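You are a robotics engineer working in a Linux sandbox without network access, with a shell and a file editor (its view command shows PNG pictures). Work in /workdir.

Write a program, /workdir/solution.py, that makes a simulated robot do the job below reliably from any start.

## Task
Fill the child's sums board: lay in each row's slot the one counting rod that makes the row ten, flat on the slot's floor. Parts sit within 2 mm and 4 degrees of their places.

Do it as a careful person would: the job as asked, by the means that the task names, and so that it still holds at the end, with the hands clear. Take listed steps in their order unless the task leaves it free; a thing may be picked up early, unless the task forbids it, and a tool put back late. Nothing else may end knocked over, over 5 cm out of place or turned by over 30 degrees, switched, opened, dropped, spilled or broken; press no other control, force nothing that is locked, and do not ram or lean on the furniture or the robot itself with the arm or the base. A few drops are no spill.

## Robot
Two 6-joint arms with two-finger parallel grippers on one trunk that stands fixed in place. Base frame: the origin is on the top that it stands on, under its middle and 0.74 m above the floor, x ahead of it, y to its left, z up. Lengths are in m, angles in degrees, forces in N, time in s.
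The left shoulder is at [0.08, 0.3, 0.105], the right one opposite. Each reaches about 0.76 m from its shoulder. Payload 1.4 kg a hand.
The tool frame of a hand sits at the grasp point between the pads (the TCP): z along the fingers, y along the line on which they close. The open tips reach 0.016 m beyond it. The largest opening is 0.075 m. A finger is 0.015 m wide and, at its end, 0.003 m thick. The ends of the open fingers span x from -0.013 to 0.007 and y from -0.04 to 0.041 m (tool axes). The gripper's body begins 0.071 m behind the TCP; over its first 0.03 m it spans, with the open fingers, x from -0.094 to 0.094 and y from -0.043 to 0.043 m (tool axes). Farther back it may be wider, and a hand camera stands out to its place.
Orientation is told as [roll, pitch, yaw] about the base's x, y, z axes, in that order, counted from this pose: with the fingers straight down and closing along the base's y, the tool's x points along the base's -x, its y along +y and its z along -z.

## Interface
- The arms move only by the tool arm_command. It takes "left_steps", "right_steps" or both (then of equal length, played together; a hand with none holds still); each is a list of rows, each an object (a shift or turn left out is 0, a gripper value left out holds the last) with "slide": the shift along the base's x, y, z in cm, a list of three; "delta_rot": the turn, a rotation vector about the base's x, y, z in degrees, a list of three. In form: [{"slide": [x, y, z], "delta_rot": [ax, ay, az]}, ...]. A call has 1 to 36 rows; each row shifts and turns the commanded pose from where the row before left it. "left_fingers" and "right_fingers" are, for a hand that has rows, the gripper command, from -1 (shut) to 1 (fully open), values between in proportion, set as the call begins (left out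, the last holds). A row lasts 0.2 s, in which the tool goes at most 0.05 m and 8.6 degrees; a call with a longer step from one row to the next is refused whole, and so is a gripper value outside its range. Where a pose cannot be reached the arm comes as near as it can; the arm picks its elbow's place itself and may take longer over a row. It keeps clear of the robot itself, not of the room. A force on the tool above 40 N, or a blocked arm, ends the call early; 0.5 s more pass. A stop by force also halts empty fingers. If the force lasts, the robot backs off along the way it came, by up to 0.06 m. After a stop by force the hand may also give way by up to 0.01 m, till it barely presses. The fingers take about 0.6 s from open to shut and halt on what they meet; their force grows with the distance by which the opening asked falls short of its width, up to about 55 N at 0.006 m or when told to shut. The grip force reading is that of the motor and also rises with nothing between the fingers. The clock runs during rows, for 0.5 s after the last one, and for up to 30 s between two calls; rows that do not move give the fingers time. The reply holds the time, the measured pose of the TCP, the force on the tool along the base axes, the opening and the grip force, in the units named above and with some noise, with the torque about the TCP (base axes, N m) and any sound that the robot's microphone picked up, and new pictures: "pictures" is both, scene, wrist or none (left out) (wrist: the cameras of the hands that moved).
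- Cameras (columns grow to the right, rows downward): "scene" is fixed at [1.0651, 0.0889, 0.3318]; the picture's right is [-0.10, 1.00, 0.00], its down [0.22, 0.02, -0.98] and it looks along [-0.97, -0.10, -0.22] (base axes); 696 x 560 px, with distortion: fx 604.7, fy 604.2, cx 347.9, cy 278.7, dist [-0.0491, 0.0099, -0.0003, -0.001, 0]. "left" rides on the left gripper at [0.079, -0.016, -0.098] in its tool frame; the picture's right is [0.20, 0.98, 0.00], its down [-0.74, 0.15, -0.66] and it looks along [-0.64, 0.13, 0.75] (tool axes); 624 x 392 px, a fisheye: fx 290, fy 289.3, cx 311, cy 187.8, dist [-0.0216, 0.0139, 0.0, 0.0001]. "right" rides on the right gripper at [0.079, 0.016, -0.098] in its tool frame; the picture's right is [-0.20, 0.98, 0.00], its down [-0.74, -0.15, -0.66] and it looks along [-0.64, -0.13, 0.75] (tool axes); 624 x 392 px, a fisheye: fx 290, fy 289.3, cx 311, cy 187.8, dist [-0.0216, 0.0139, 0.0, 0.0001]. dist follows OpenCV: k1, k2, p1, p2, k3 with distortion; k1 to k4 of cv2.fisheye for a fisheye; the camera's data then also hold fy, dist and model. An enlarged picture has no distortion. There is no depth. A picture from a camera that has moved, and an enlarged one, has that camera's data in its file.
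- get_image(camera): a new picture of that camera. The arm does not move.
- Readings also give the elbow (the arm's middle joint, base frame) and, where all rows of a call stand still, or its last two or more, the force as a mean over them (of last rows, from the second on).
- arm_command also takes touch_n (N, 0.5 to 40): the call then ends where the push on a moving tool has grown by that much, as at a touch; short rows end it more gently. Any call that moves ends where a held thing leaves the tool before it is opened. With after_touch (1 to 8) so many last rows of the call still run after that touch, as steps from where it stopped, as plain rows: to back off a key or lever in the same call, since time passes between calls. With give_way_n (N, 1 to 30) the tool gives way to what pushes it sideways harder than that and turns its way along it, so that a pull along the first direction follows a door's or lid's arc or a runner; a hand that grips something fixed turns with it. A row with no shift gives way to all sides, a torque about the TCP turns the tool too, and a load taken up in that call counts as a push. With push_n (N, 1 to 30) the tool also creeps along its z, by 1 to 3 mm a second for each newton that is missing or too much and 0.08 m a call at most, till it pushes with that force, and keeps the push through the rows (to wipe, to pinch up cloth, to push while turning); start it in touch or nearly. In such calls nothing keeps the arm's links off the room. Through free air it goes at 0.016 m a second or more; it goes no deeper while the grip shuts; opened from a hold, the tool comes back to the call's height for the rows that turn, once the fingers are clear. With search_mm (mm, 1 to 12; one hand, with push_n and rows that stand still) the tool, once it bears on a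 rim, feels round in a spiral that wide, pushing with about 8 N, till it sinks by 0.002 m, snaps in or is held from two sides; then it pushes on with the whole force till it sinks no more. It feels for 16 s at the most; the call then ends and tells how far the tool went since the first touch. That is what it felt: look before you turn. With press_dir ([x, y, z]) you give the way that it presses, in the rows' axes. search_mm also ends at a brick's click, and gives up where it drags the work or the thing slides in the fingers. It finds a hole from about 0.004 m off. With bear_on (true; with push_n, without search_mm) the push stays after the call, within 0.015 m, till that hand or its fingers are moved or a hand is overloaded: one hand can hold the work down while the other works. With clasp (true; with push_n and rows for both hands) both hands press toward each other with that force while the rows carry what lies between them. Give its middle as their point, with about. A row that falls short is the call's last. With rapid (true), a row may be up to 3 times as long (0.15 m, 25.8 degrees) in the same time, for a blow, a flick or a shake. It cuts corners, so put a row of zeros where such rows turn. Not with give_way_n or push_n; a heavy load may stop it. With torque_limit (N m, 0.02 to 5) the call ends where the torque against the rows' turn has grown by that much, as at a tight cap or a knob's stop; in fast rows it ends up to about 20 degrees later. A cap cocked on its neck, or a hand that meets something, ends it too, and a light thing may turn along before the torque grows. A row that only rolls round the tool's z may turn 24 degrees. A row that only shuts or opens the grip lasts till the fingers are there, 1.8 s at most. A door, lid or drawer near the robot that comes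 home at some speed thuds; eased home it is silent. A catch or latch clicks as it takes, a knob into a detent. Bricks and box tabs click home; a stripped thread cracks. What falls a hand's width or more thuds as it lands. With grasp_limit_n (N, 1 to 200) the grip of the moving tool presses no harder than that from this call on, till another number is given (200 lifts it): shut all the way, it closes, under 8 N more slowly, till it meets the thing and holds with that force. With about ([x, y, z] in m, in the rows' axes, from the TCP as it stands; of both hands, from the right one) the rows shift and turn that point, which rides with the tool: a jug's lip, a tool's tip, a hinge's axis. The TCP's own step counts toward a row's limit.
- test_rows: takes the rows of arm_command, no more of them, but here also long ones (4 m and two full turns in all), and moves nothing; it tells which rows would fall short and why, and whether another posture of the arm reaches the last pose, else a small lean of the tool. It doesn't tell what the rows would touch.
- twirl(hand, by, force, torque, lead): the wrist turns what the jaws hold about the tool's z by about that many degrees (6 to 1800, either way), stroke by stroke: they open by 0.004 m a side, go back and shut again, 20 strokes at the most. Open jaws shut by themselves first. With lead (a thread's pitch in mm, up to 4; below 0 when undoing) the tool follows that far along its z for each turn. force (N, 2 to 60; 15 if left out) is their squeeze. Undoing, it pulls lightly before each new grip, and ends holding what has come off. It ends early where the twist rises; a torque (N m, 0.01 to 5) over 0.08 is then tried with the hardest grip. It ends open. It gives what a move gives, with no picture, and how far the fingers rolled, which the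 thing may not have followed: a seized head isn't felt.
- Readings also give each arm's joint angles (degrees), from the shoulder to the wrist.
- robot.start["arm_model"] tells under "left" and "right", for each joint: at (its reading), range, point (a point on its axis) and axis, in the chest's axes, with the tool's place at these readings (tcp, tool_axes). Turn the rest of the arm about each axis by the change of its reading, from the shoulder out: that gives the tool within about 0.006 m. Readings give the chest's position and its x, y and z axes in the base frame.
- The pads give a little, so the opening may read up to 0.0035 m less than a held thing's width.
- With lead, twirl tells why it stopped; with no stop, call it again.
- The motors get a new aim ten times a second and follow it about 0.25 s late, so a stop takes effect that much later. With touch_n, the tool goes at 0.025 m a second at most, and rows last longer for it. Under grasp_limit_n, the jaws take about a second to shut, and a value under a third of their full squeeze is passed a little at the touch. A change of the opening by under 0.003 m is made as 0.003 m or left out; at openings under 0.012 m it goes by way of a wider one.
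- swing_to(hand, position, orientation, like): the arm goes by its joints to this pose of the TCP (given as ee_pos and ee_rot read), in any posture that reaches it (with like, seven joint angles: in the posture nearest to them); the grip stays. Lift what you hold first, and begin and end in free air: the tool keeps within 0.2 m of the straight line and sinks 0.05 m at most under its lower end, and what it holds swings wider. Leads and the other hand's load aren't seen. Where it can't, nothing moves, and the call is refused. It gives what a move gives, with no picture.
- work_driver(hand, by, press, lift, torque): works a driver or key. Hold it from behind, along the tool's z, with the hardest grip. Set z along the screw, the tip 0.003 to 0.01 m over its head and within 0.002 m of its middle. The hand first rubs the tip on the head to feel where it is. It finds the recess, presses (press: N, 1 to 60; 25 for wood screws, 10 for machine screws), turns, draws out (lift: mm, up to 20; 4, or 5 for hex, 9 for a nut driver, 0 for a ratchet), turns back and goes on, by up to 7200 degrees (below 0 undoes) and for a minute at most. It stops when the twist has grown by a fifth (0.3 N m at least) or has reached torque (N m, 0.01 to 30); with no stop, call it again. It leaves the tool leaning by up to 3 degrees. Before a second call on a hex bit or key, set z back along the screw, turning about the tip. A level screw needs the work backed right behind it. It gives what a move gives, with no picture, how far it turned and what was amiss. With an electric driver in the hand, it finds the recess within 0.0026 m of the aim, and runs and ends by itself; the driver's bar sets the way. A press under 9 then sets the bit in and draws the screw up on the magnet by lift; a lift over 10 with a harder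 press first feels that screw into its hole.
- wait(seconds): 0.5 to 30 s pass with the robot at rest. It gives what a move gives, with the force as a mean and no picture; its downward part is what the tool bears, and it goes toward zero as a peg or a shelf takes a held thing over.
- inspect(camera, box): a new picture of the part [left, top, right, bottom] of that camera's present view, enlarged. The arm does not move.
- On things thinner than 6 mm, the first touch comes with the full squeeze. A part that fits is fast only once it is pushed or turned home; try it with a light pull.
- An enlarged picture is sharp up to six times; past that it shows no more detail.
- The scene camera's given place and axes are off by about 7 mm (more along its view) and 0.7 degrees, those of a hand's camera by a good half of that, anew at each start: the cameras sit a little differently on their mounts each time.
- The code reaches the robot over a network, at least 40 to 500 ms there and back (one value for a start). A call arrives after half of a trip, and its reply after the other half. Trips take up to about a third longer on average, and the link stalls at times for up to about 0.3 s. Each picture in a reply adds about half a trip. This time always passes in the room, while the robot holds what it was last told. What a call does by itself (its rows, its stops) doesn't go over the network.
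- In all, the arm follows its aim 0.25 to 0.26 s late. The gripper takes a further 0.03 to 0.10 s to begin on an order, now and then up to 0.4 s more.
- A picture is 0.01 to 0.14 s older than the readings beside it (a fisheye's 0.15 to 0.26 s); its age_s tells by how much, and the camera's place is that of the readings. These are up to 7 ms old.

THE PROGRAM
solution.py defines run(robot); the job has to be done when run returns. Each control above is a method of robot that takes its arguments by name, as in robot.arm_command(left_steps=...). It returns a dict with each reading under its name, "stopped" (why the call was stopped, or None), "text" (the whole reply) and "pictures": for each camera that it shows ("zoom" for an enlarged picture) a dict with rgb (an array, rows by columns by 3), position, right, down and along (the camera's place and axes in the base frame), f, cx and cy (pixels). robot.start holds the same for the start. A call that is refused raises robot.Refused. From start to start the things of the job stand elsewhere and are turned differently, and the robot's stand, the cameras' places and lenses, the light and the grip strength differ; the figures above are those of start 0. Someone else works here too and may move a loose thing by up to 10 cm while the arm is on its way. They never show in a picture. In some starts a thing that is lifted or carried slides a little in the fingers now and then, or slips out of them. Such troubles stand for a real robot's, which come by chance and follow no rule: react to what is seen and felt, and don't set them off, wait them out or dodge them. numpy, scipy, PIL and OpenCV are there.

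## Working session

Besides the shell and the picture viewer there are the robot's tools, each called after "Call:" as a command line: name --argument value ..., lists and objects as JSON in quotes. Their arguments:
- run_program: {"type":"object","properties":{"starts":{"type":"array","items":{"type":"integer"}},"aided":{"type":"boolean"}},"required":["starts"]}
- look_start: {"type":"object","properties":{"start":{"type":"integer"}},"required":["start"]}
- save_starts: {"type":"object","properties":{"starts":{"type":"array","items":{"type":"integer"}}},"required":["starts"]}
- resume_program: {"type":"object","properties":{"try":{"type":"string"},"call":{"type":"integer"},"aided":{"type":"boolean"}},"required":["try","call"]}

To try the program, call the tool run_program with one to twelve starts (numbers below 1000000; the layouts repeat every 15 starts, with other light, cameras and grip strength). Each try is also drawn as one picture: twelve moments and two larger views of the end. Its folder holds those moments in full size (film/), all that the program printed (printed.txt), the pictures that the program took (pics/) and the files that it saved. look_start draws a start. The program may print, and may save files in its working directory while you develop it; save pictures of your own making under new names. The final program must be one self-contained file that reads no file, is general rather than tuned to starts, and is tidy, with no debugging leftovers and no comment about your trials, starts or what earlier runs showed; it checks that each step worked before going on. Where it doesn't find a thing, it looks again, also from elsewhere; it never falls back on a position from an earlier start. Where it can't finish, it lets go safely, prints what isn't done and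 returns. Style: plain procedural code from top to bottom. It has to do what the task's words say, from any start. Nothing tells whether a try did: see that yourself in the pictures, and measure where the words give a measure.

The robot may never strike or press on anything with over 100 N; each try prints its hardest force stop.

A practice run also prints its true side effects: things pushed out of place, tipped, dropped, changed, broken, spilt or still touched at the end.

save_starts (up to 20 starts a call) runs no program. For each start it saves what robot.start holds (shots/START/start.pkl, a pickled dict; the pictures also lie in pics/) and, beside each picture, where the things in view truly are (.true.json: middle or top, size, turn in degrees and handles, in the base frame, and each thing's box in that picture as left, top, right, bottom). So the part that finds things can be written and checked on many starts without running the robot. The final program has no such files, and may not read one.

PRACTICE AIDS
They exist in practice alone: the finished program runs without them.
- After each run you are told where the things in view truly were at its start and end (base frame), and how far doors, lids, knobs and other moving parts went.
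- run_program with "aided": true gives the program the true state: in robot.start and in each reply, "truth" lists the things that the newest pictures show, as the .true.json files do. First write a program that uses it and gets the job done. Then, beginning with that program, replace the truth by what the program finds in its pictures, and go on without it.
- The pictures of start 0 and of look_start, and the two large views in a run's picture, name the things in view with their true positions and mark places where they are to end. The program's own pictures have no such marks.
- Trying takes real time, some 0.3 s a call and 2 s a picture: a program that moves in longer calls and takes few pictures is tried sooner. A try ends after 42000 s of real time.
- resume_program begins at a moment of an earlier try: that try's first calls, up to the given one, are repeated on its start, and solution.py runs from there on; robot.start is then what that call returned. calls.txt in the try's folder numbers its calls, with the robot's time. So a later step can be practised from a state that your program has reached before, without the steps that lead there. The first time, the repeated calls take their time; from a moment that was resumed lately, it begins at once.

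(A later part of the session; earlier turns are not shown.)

View /workdir/v/all71.png

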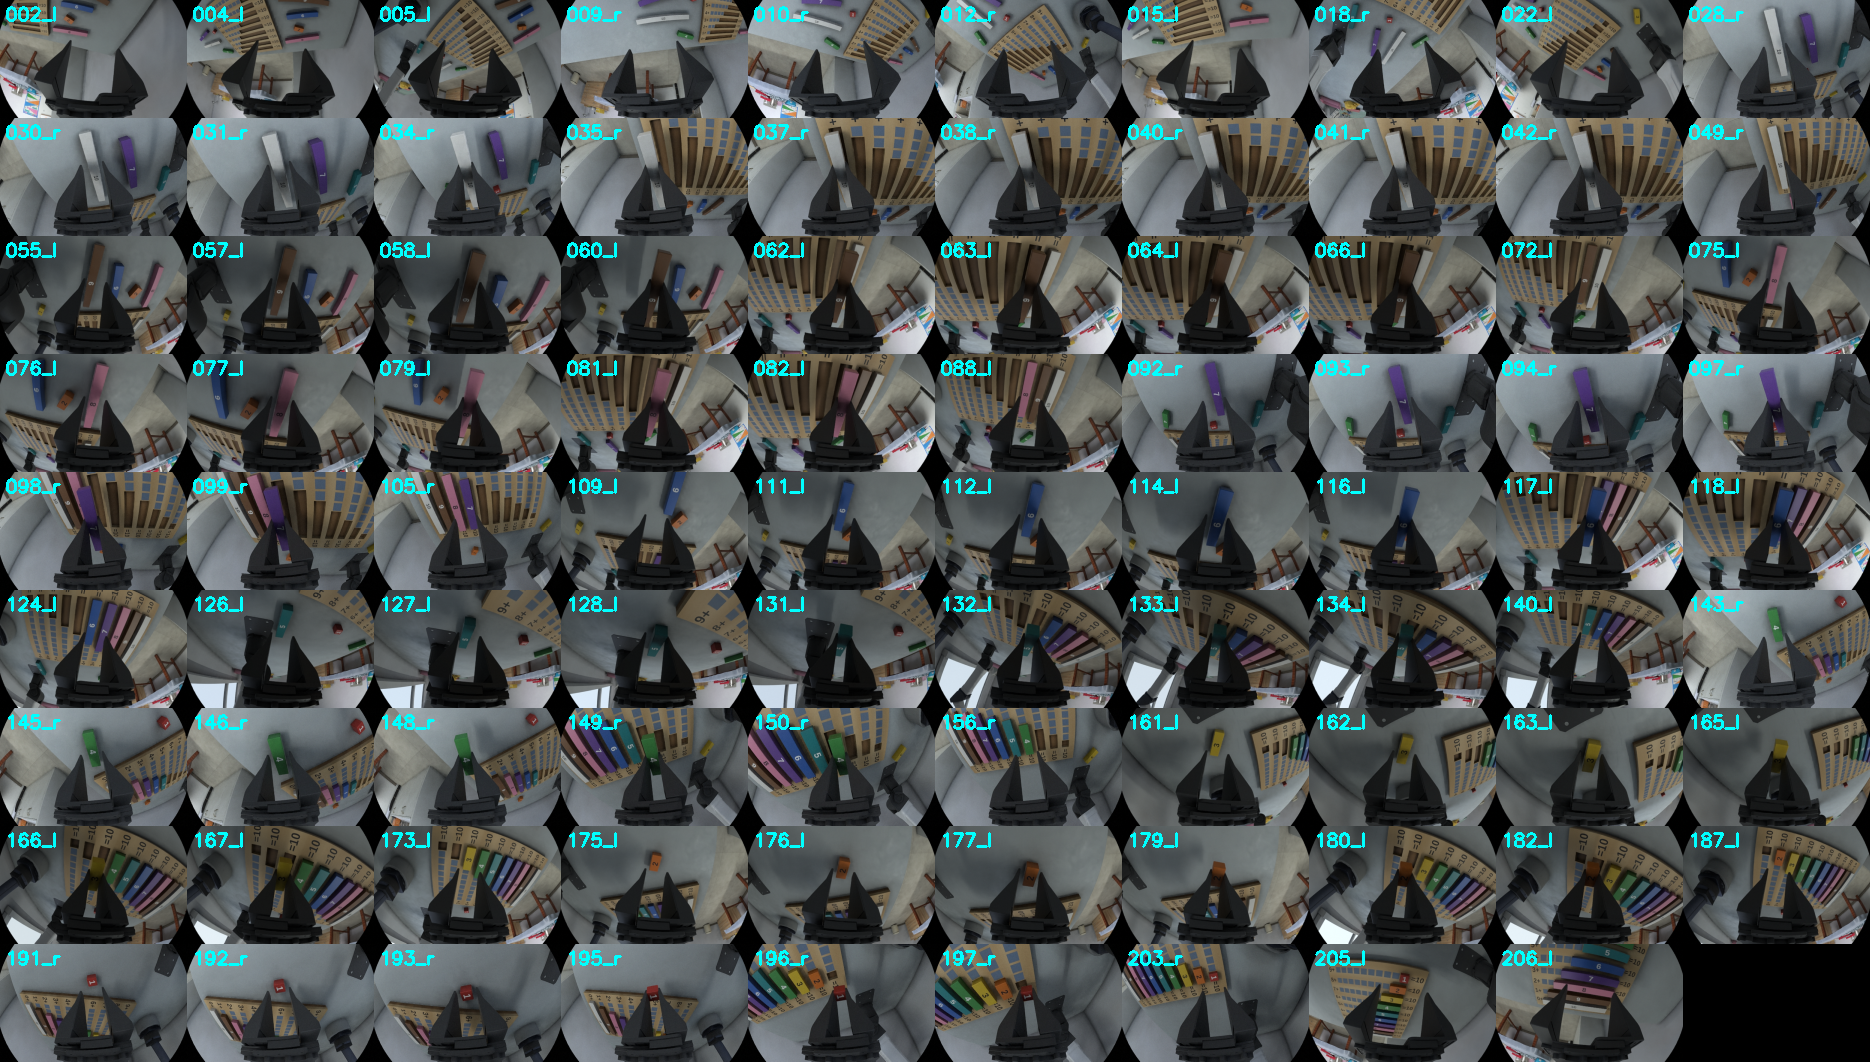

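View /workdir/v/all75.png

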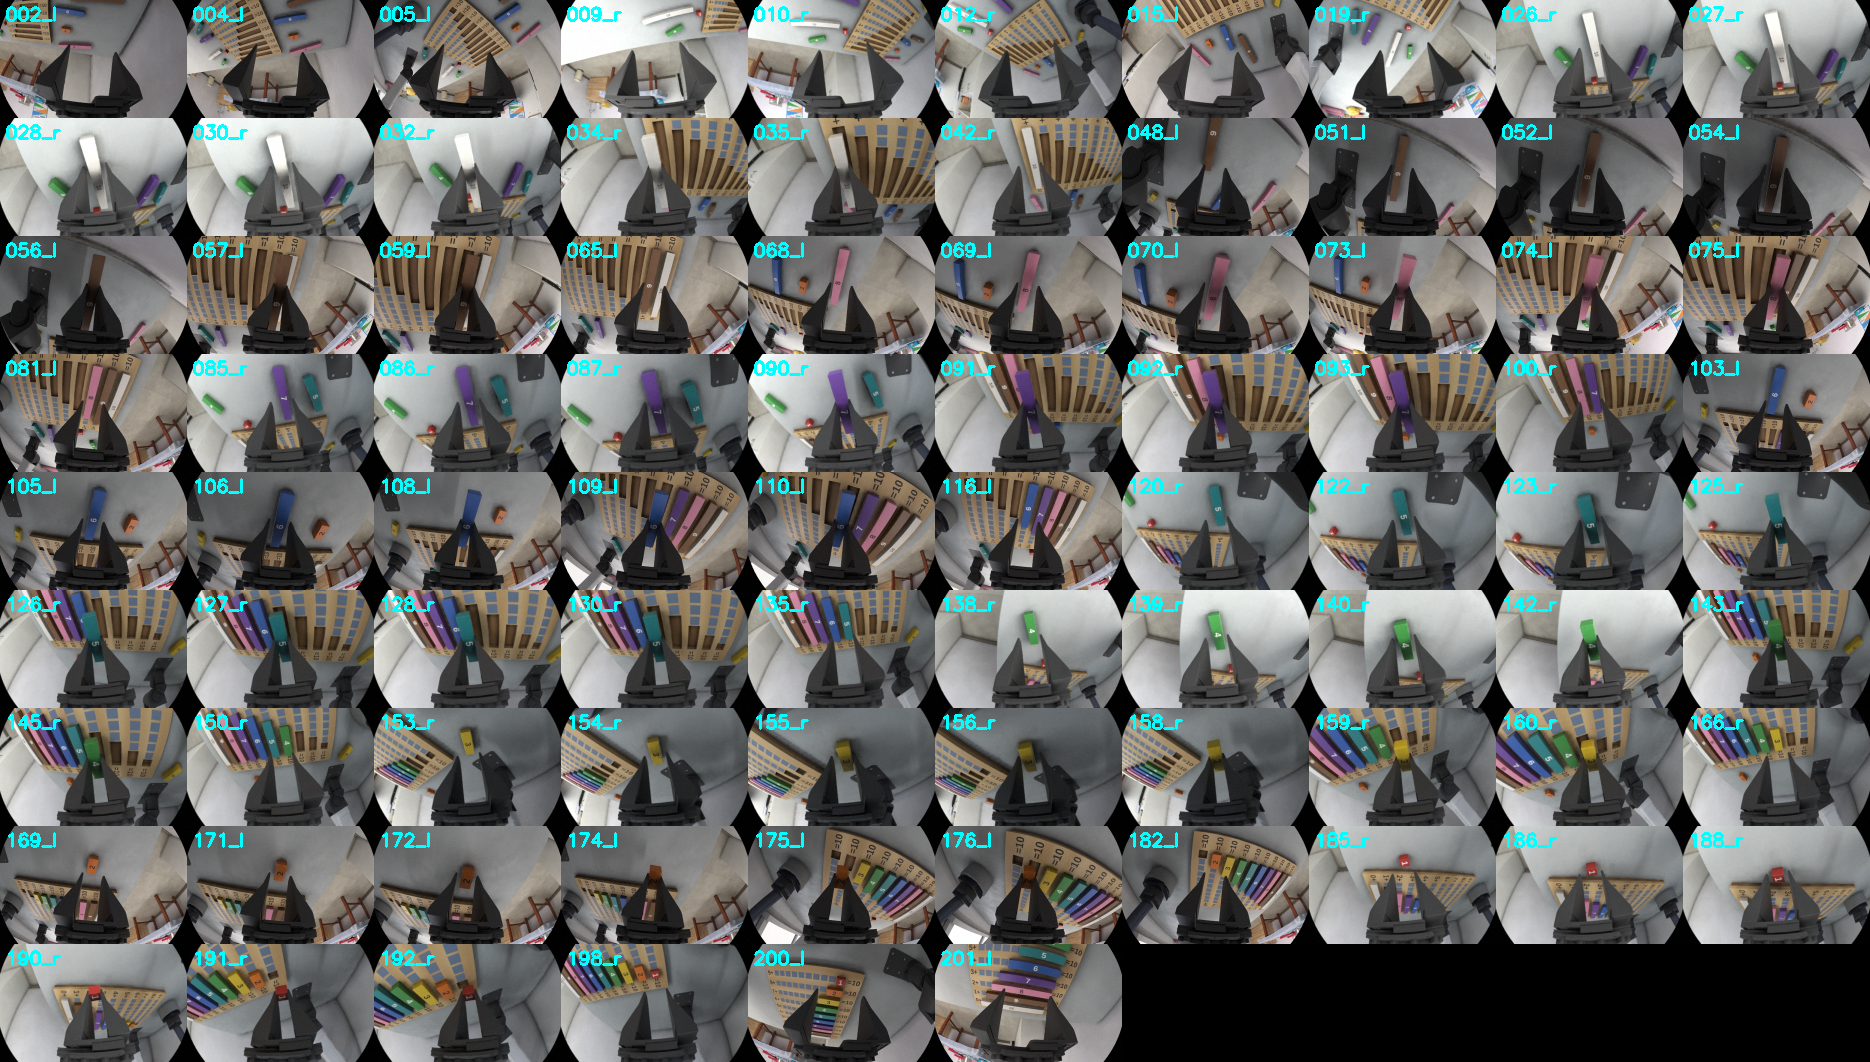

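View /workdir/v/all68.png

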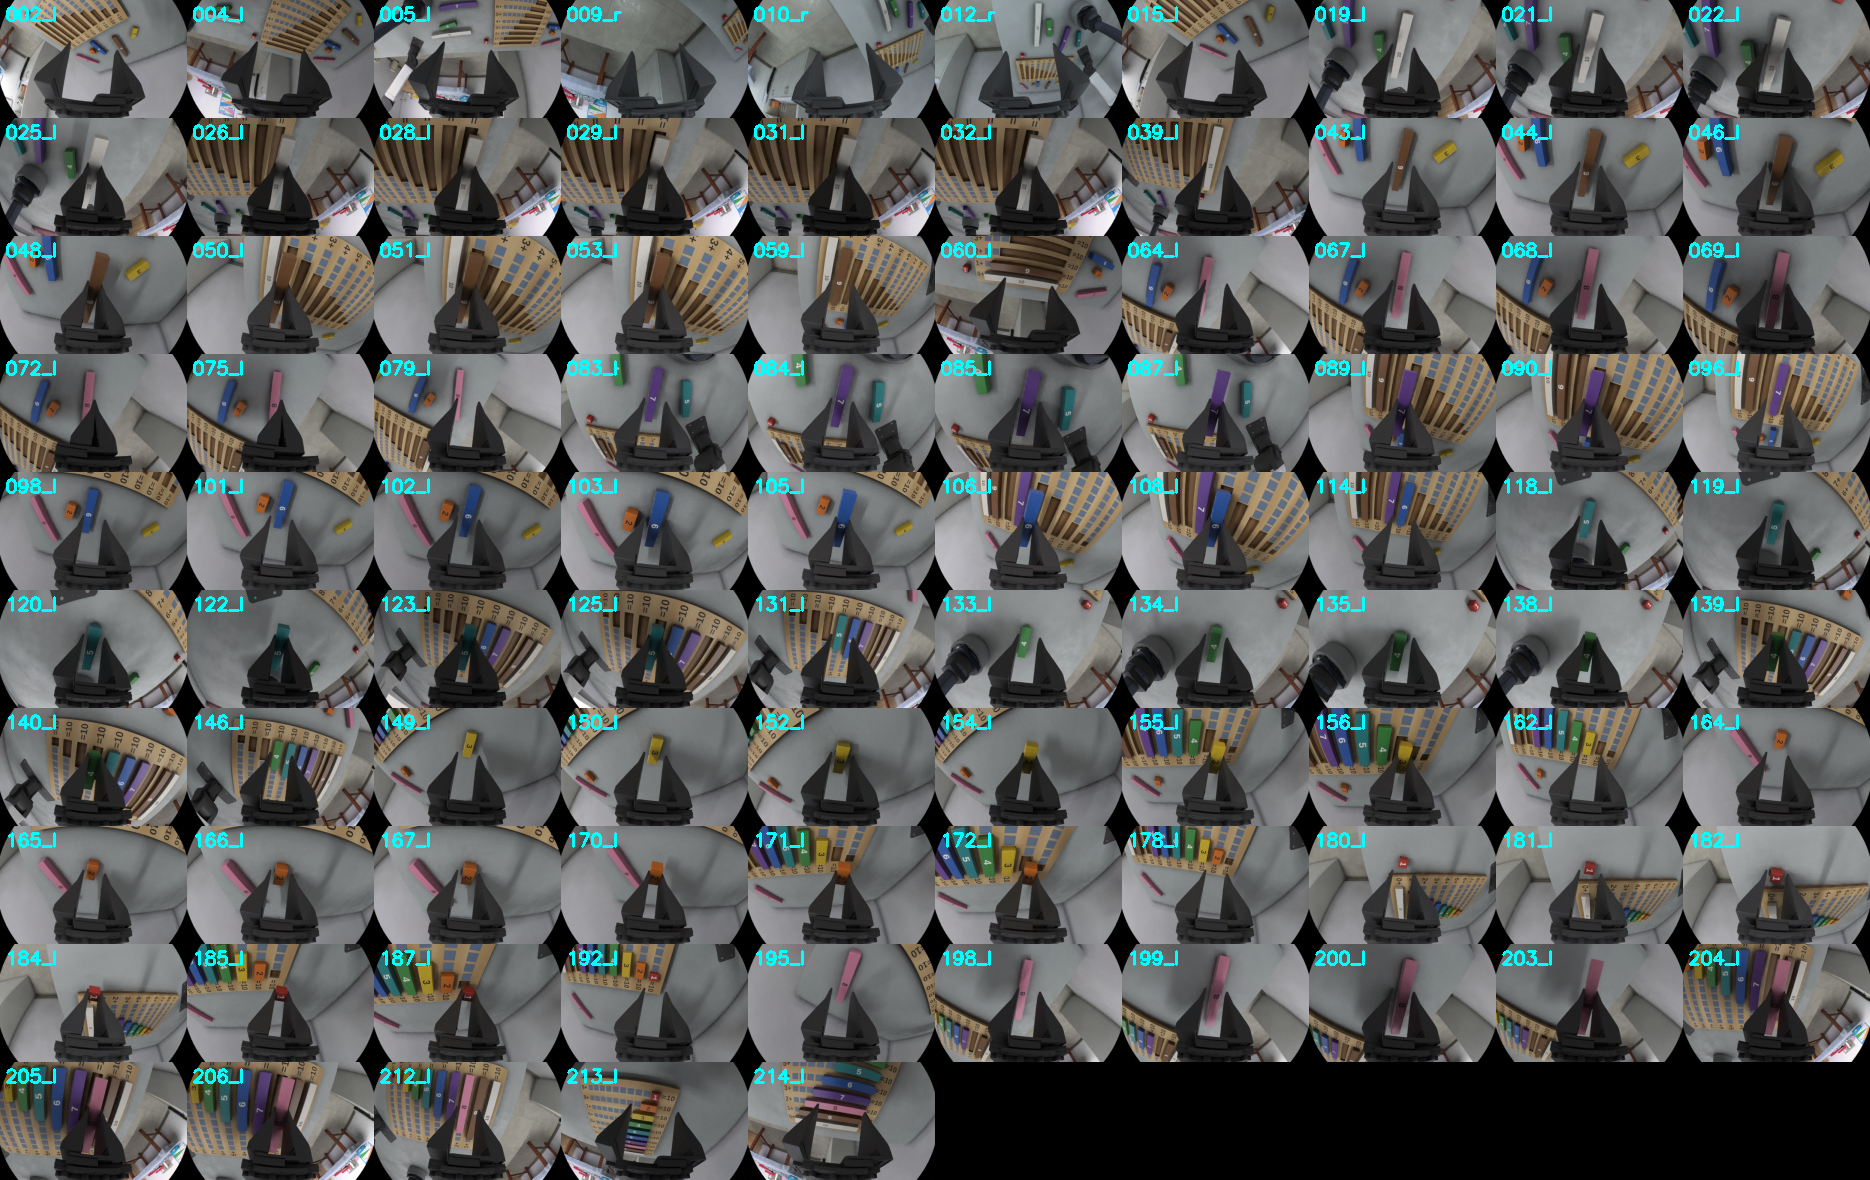

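```bash
cd /workdir && cat v/fz2.txt; ps -o pid,etime,time,cmd -p 5826; cmp solution.py solution_clean_023.py && echo "final file unchanged"
```

```text
200 45 replayed 0 calls 1760 wild 0.1 time 0 
  PID     ELAPSED     TIME CMD
final file unchanged
```

```bash
cd /workdir && cat t_fuzz.py; ls -l --time-style=full-iso v/fz2.txt; grep -n "while " solution.py; for i in $(seq 55); do [ $(wc -l < v/fz2.txt) -ge 3 ] && break; sleep 10; done; cat v/fz2.txt
```

```text
"""runs the program against a crude stand-in robot: replays a log up to a random call, then follows commands ideally,
with pictures taken at random from the log (nearest in joint angles, or any), random stops and slips"""
import sys,pickle,glob,numpy as np,time,traceback,warnings
import replay as R
seed0,count=int(sys.argv[1]),int(sys.argv[2])
runs=sorted(glob.glob('runs/021*'))
for seed in range(seed0,seed0+count):
    rng=np.random.default_rng(seed);run=runs[rng.integers(len(runs))]
    L=sum((pickle.load(open(f,'rb')) for f in sorted(glob.glob(f'{run}/log*.pkl'))),[])
    G={};exec(''.join(open(f).read() for f in sorted(glob.glob('src/*.py'))),G);J=G['JOINTS']
    pics={h:[(np.array(r[h+'_joint angles'])[J],r['pictures'][h]) for _,_,r in L if r and h in r['pictures'] and h+'_joint angles' in r] for h in('left','right')}
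    upto=int(rng.choice([0,rng.integers(8,16),rng.integers(8,60),rng.integers(8,len(L))],p=[.05,.25,.4,.3]));wild=rng.choice([0,.1,.5]);t0=time.time()
    class F:
        Refused=R.Fake.Refused
        def __init__(s):
            s.start=R.unpack(L[0][2]);s.i=0;s.last=dict(s.start);s.live=False;s.n=0
            s.arms={h:G['make_arm'](s,h,np.zeros(17)) for h in pics};s.cmd={h:a.command.copy() for h,a in s.arms.items()}
        def pic(s,h):
            q=np.array(s.last[h+'_joint angles'])[J];d=[np.abs(q-a).sum() for a,_ in pics[h]]
            return R.unpack({'pictures':{h:pics[h][rng.integers(len(d)) if rng.uniform()<wild else int(np.argmin(d))][1]}})['pictures']
        def __getattr__(s,n):
            def f(**k):
                s.n+=1
                if time.time()-t0>float(sys.argv[3]): raise R.Stop
                hs=[h for h in pics if h+'_steps' in k]
                for h in hs:
                    assert 1<=len(k[h+'_steps'])<=36,len(k[h+'_steps'])
                    for row in k[h+'_steps']:
                        assert np.isfinite(row['slide']+row['delta_rot']).all()
                        if n=='arm_command':
                            assert np.linalg.norm(row['slide'])<=5 and np.linalg.norm(row['delta_rot'])<=8.6
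                            c=s.cmd[h];s.cmd[h]=G['pose'](G['pose'](row['delta_rot'])[:3,:3]@c[:3,:3],c[:3,3]+np.array(row['slide'])/100)
                            q=G['solve'](s.arms[h],s.cmd[h],s.arms[h].q)
                            if q is not None: s.arms[h].q=q
                    assert -1<=k.get(h+'_fingers',0)<=1
                if not s.live and s.i<upto and L[s.i+1][0]==n and L[s.i+1][2] and all(h+'_steps' in L[s.i+1][1] for h in hs):
                    s.i+=1;r=R.unpack(L[s.i][2]);s.last.update(r);return r
                s.live=True
                if n=='test_rows': return dict(text='would fall short' if rng.uniform()<.2 else 'ok',pictures={},stopped=None)
                if n=='get_image': return dict(text='',pictures=s.pic(k['camera']),stopped=None)
                stop=None
                if n=='swing_to': h=k['hand'];s.cmd[h]=G['read_pose'](s.arms[h],s.last)
                for h in hs:
                    a=s.arms[h];T=G['chain'](a,a.q)[0];ja=np.zeros(7);ja[J]=a.q
                    s.last.update({h+'_joint angles':list(ja),h+'_ee_pos':list(T[:3,3]),h+'_ee_rot':list(G['Rotation'].from_matrix(T[:3,:3]@G['READ_AS_ZERO']).as_euler('xyz',degrees=True))})
                    if h+'_fingers' in k: s.last[h+'_opening']=(k[h+'_fingers']+1)*.0375 or (.017 if rng.uniform()<.85 else 0)
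                    if rng.uniform()<.04:
                        stop='stopped'
                        if s.last[h+'_opening']<.02 and rng.uniform()<.7: s.last[h+'_opening']=0
                return dict(s.last,text='',stopped=stop,pictures=s.pic(hs[0]) if k.get('pictures') else {})
            return f
    f=F();out=[];G['print']=out.append
    with warnings.catch_warnings(record=True) as W:
        warnings.simplefilter('default')
        try: G['run'](f);end='ended'
        except R.Stop: end='time'
        except Exception: end='CRASH\n'+traceback.format_exc()[-1500:]
    print(seed,run[-2:],'replayed',f.i,'calls',f.n,'wild',wild,end,len(out),{(str(w.message)[:50],w.lineno) for w in W if 'unclosed' not in str(w.message)} or '',flush=True)
-rw-r--r-- 1 agent agent 46 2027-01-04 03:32:15.348245232 +0000 v/fz2.txt
1810:        while size := next_rod(job, tries):
200 45 replayed 0 calls 1760 wild 0.1 time 0 
201 54 replayed 14 calls 2972 wild 0.5 ended 10 
```

```bash
cd /workdir && kill 5826; cat v/fz2.txt; cmp solution.py runs/024_start80/solution.py && echo "solution.py is the file that was run"
```

```text
200 45 replayed 0 calls 1760 wild 0.1 time 0 
201 54 replayed 14 calls 2972 wild 0.5 ended 10 
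solution.py is the file that was run
```

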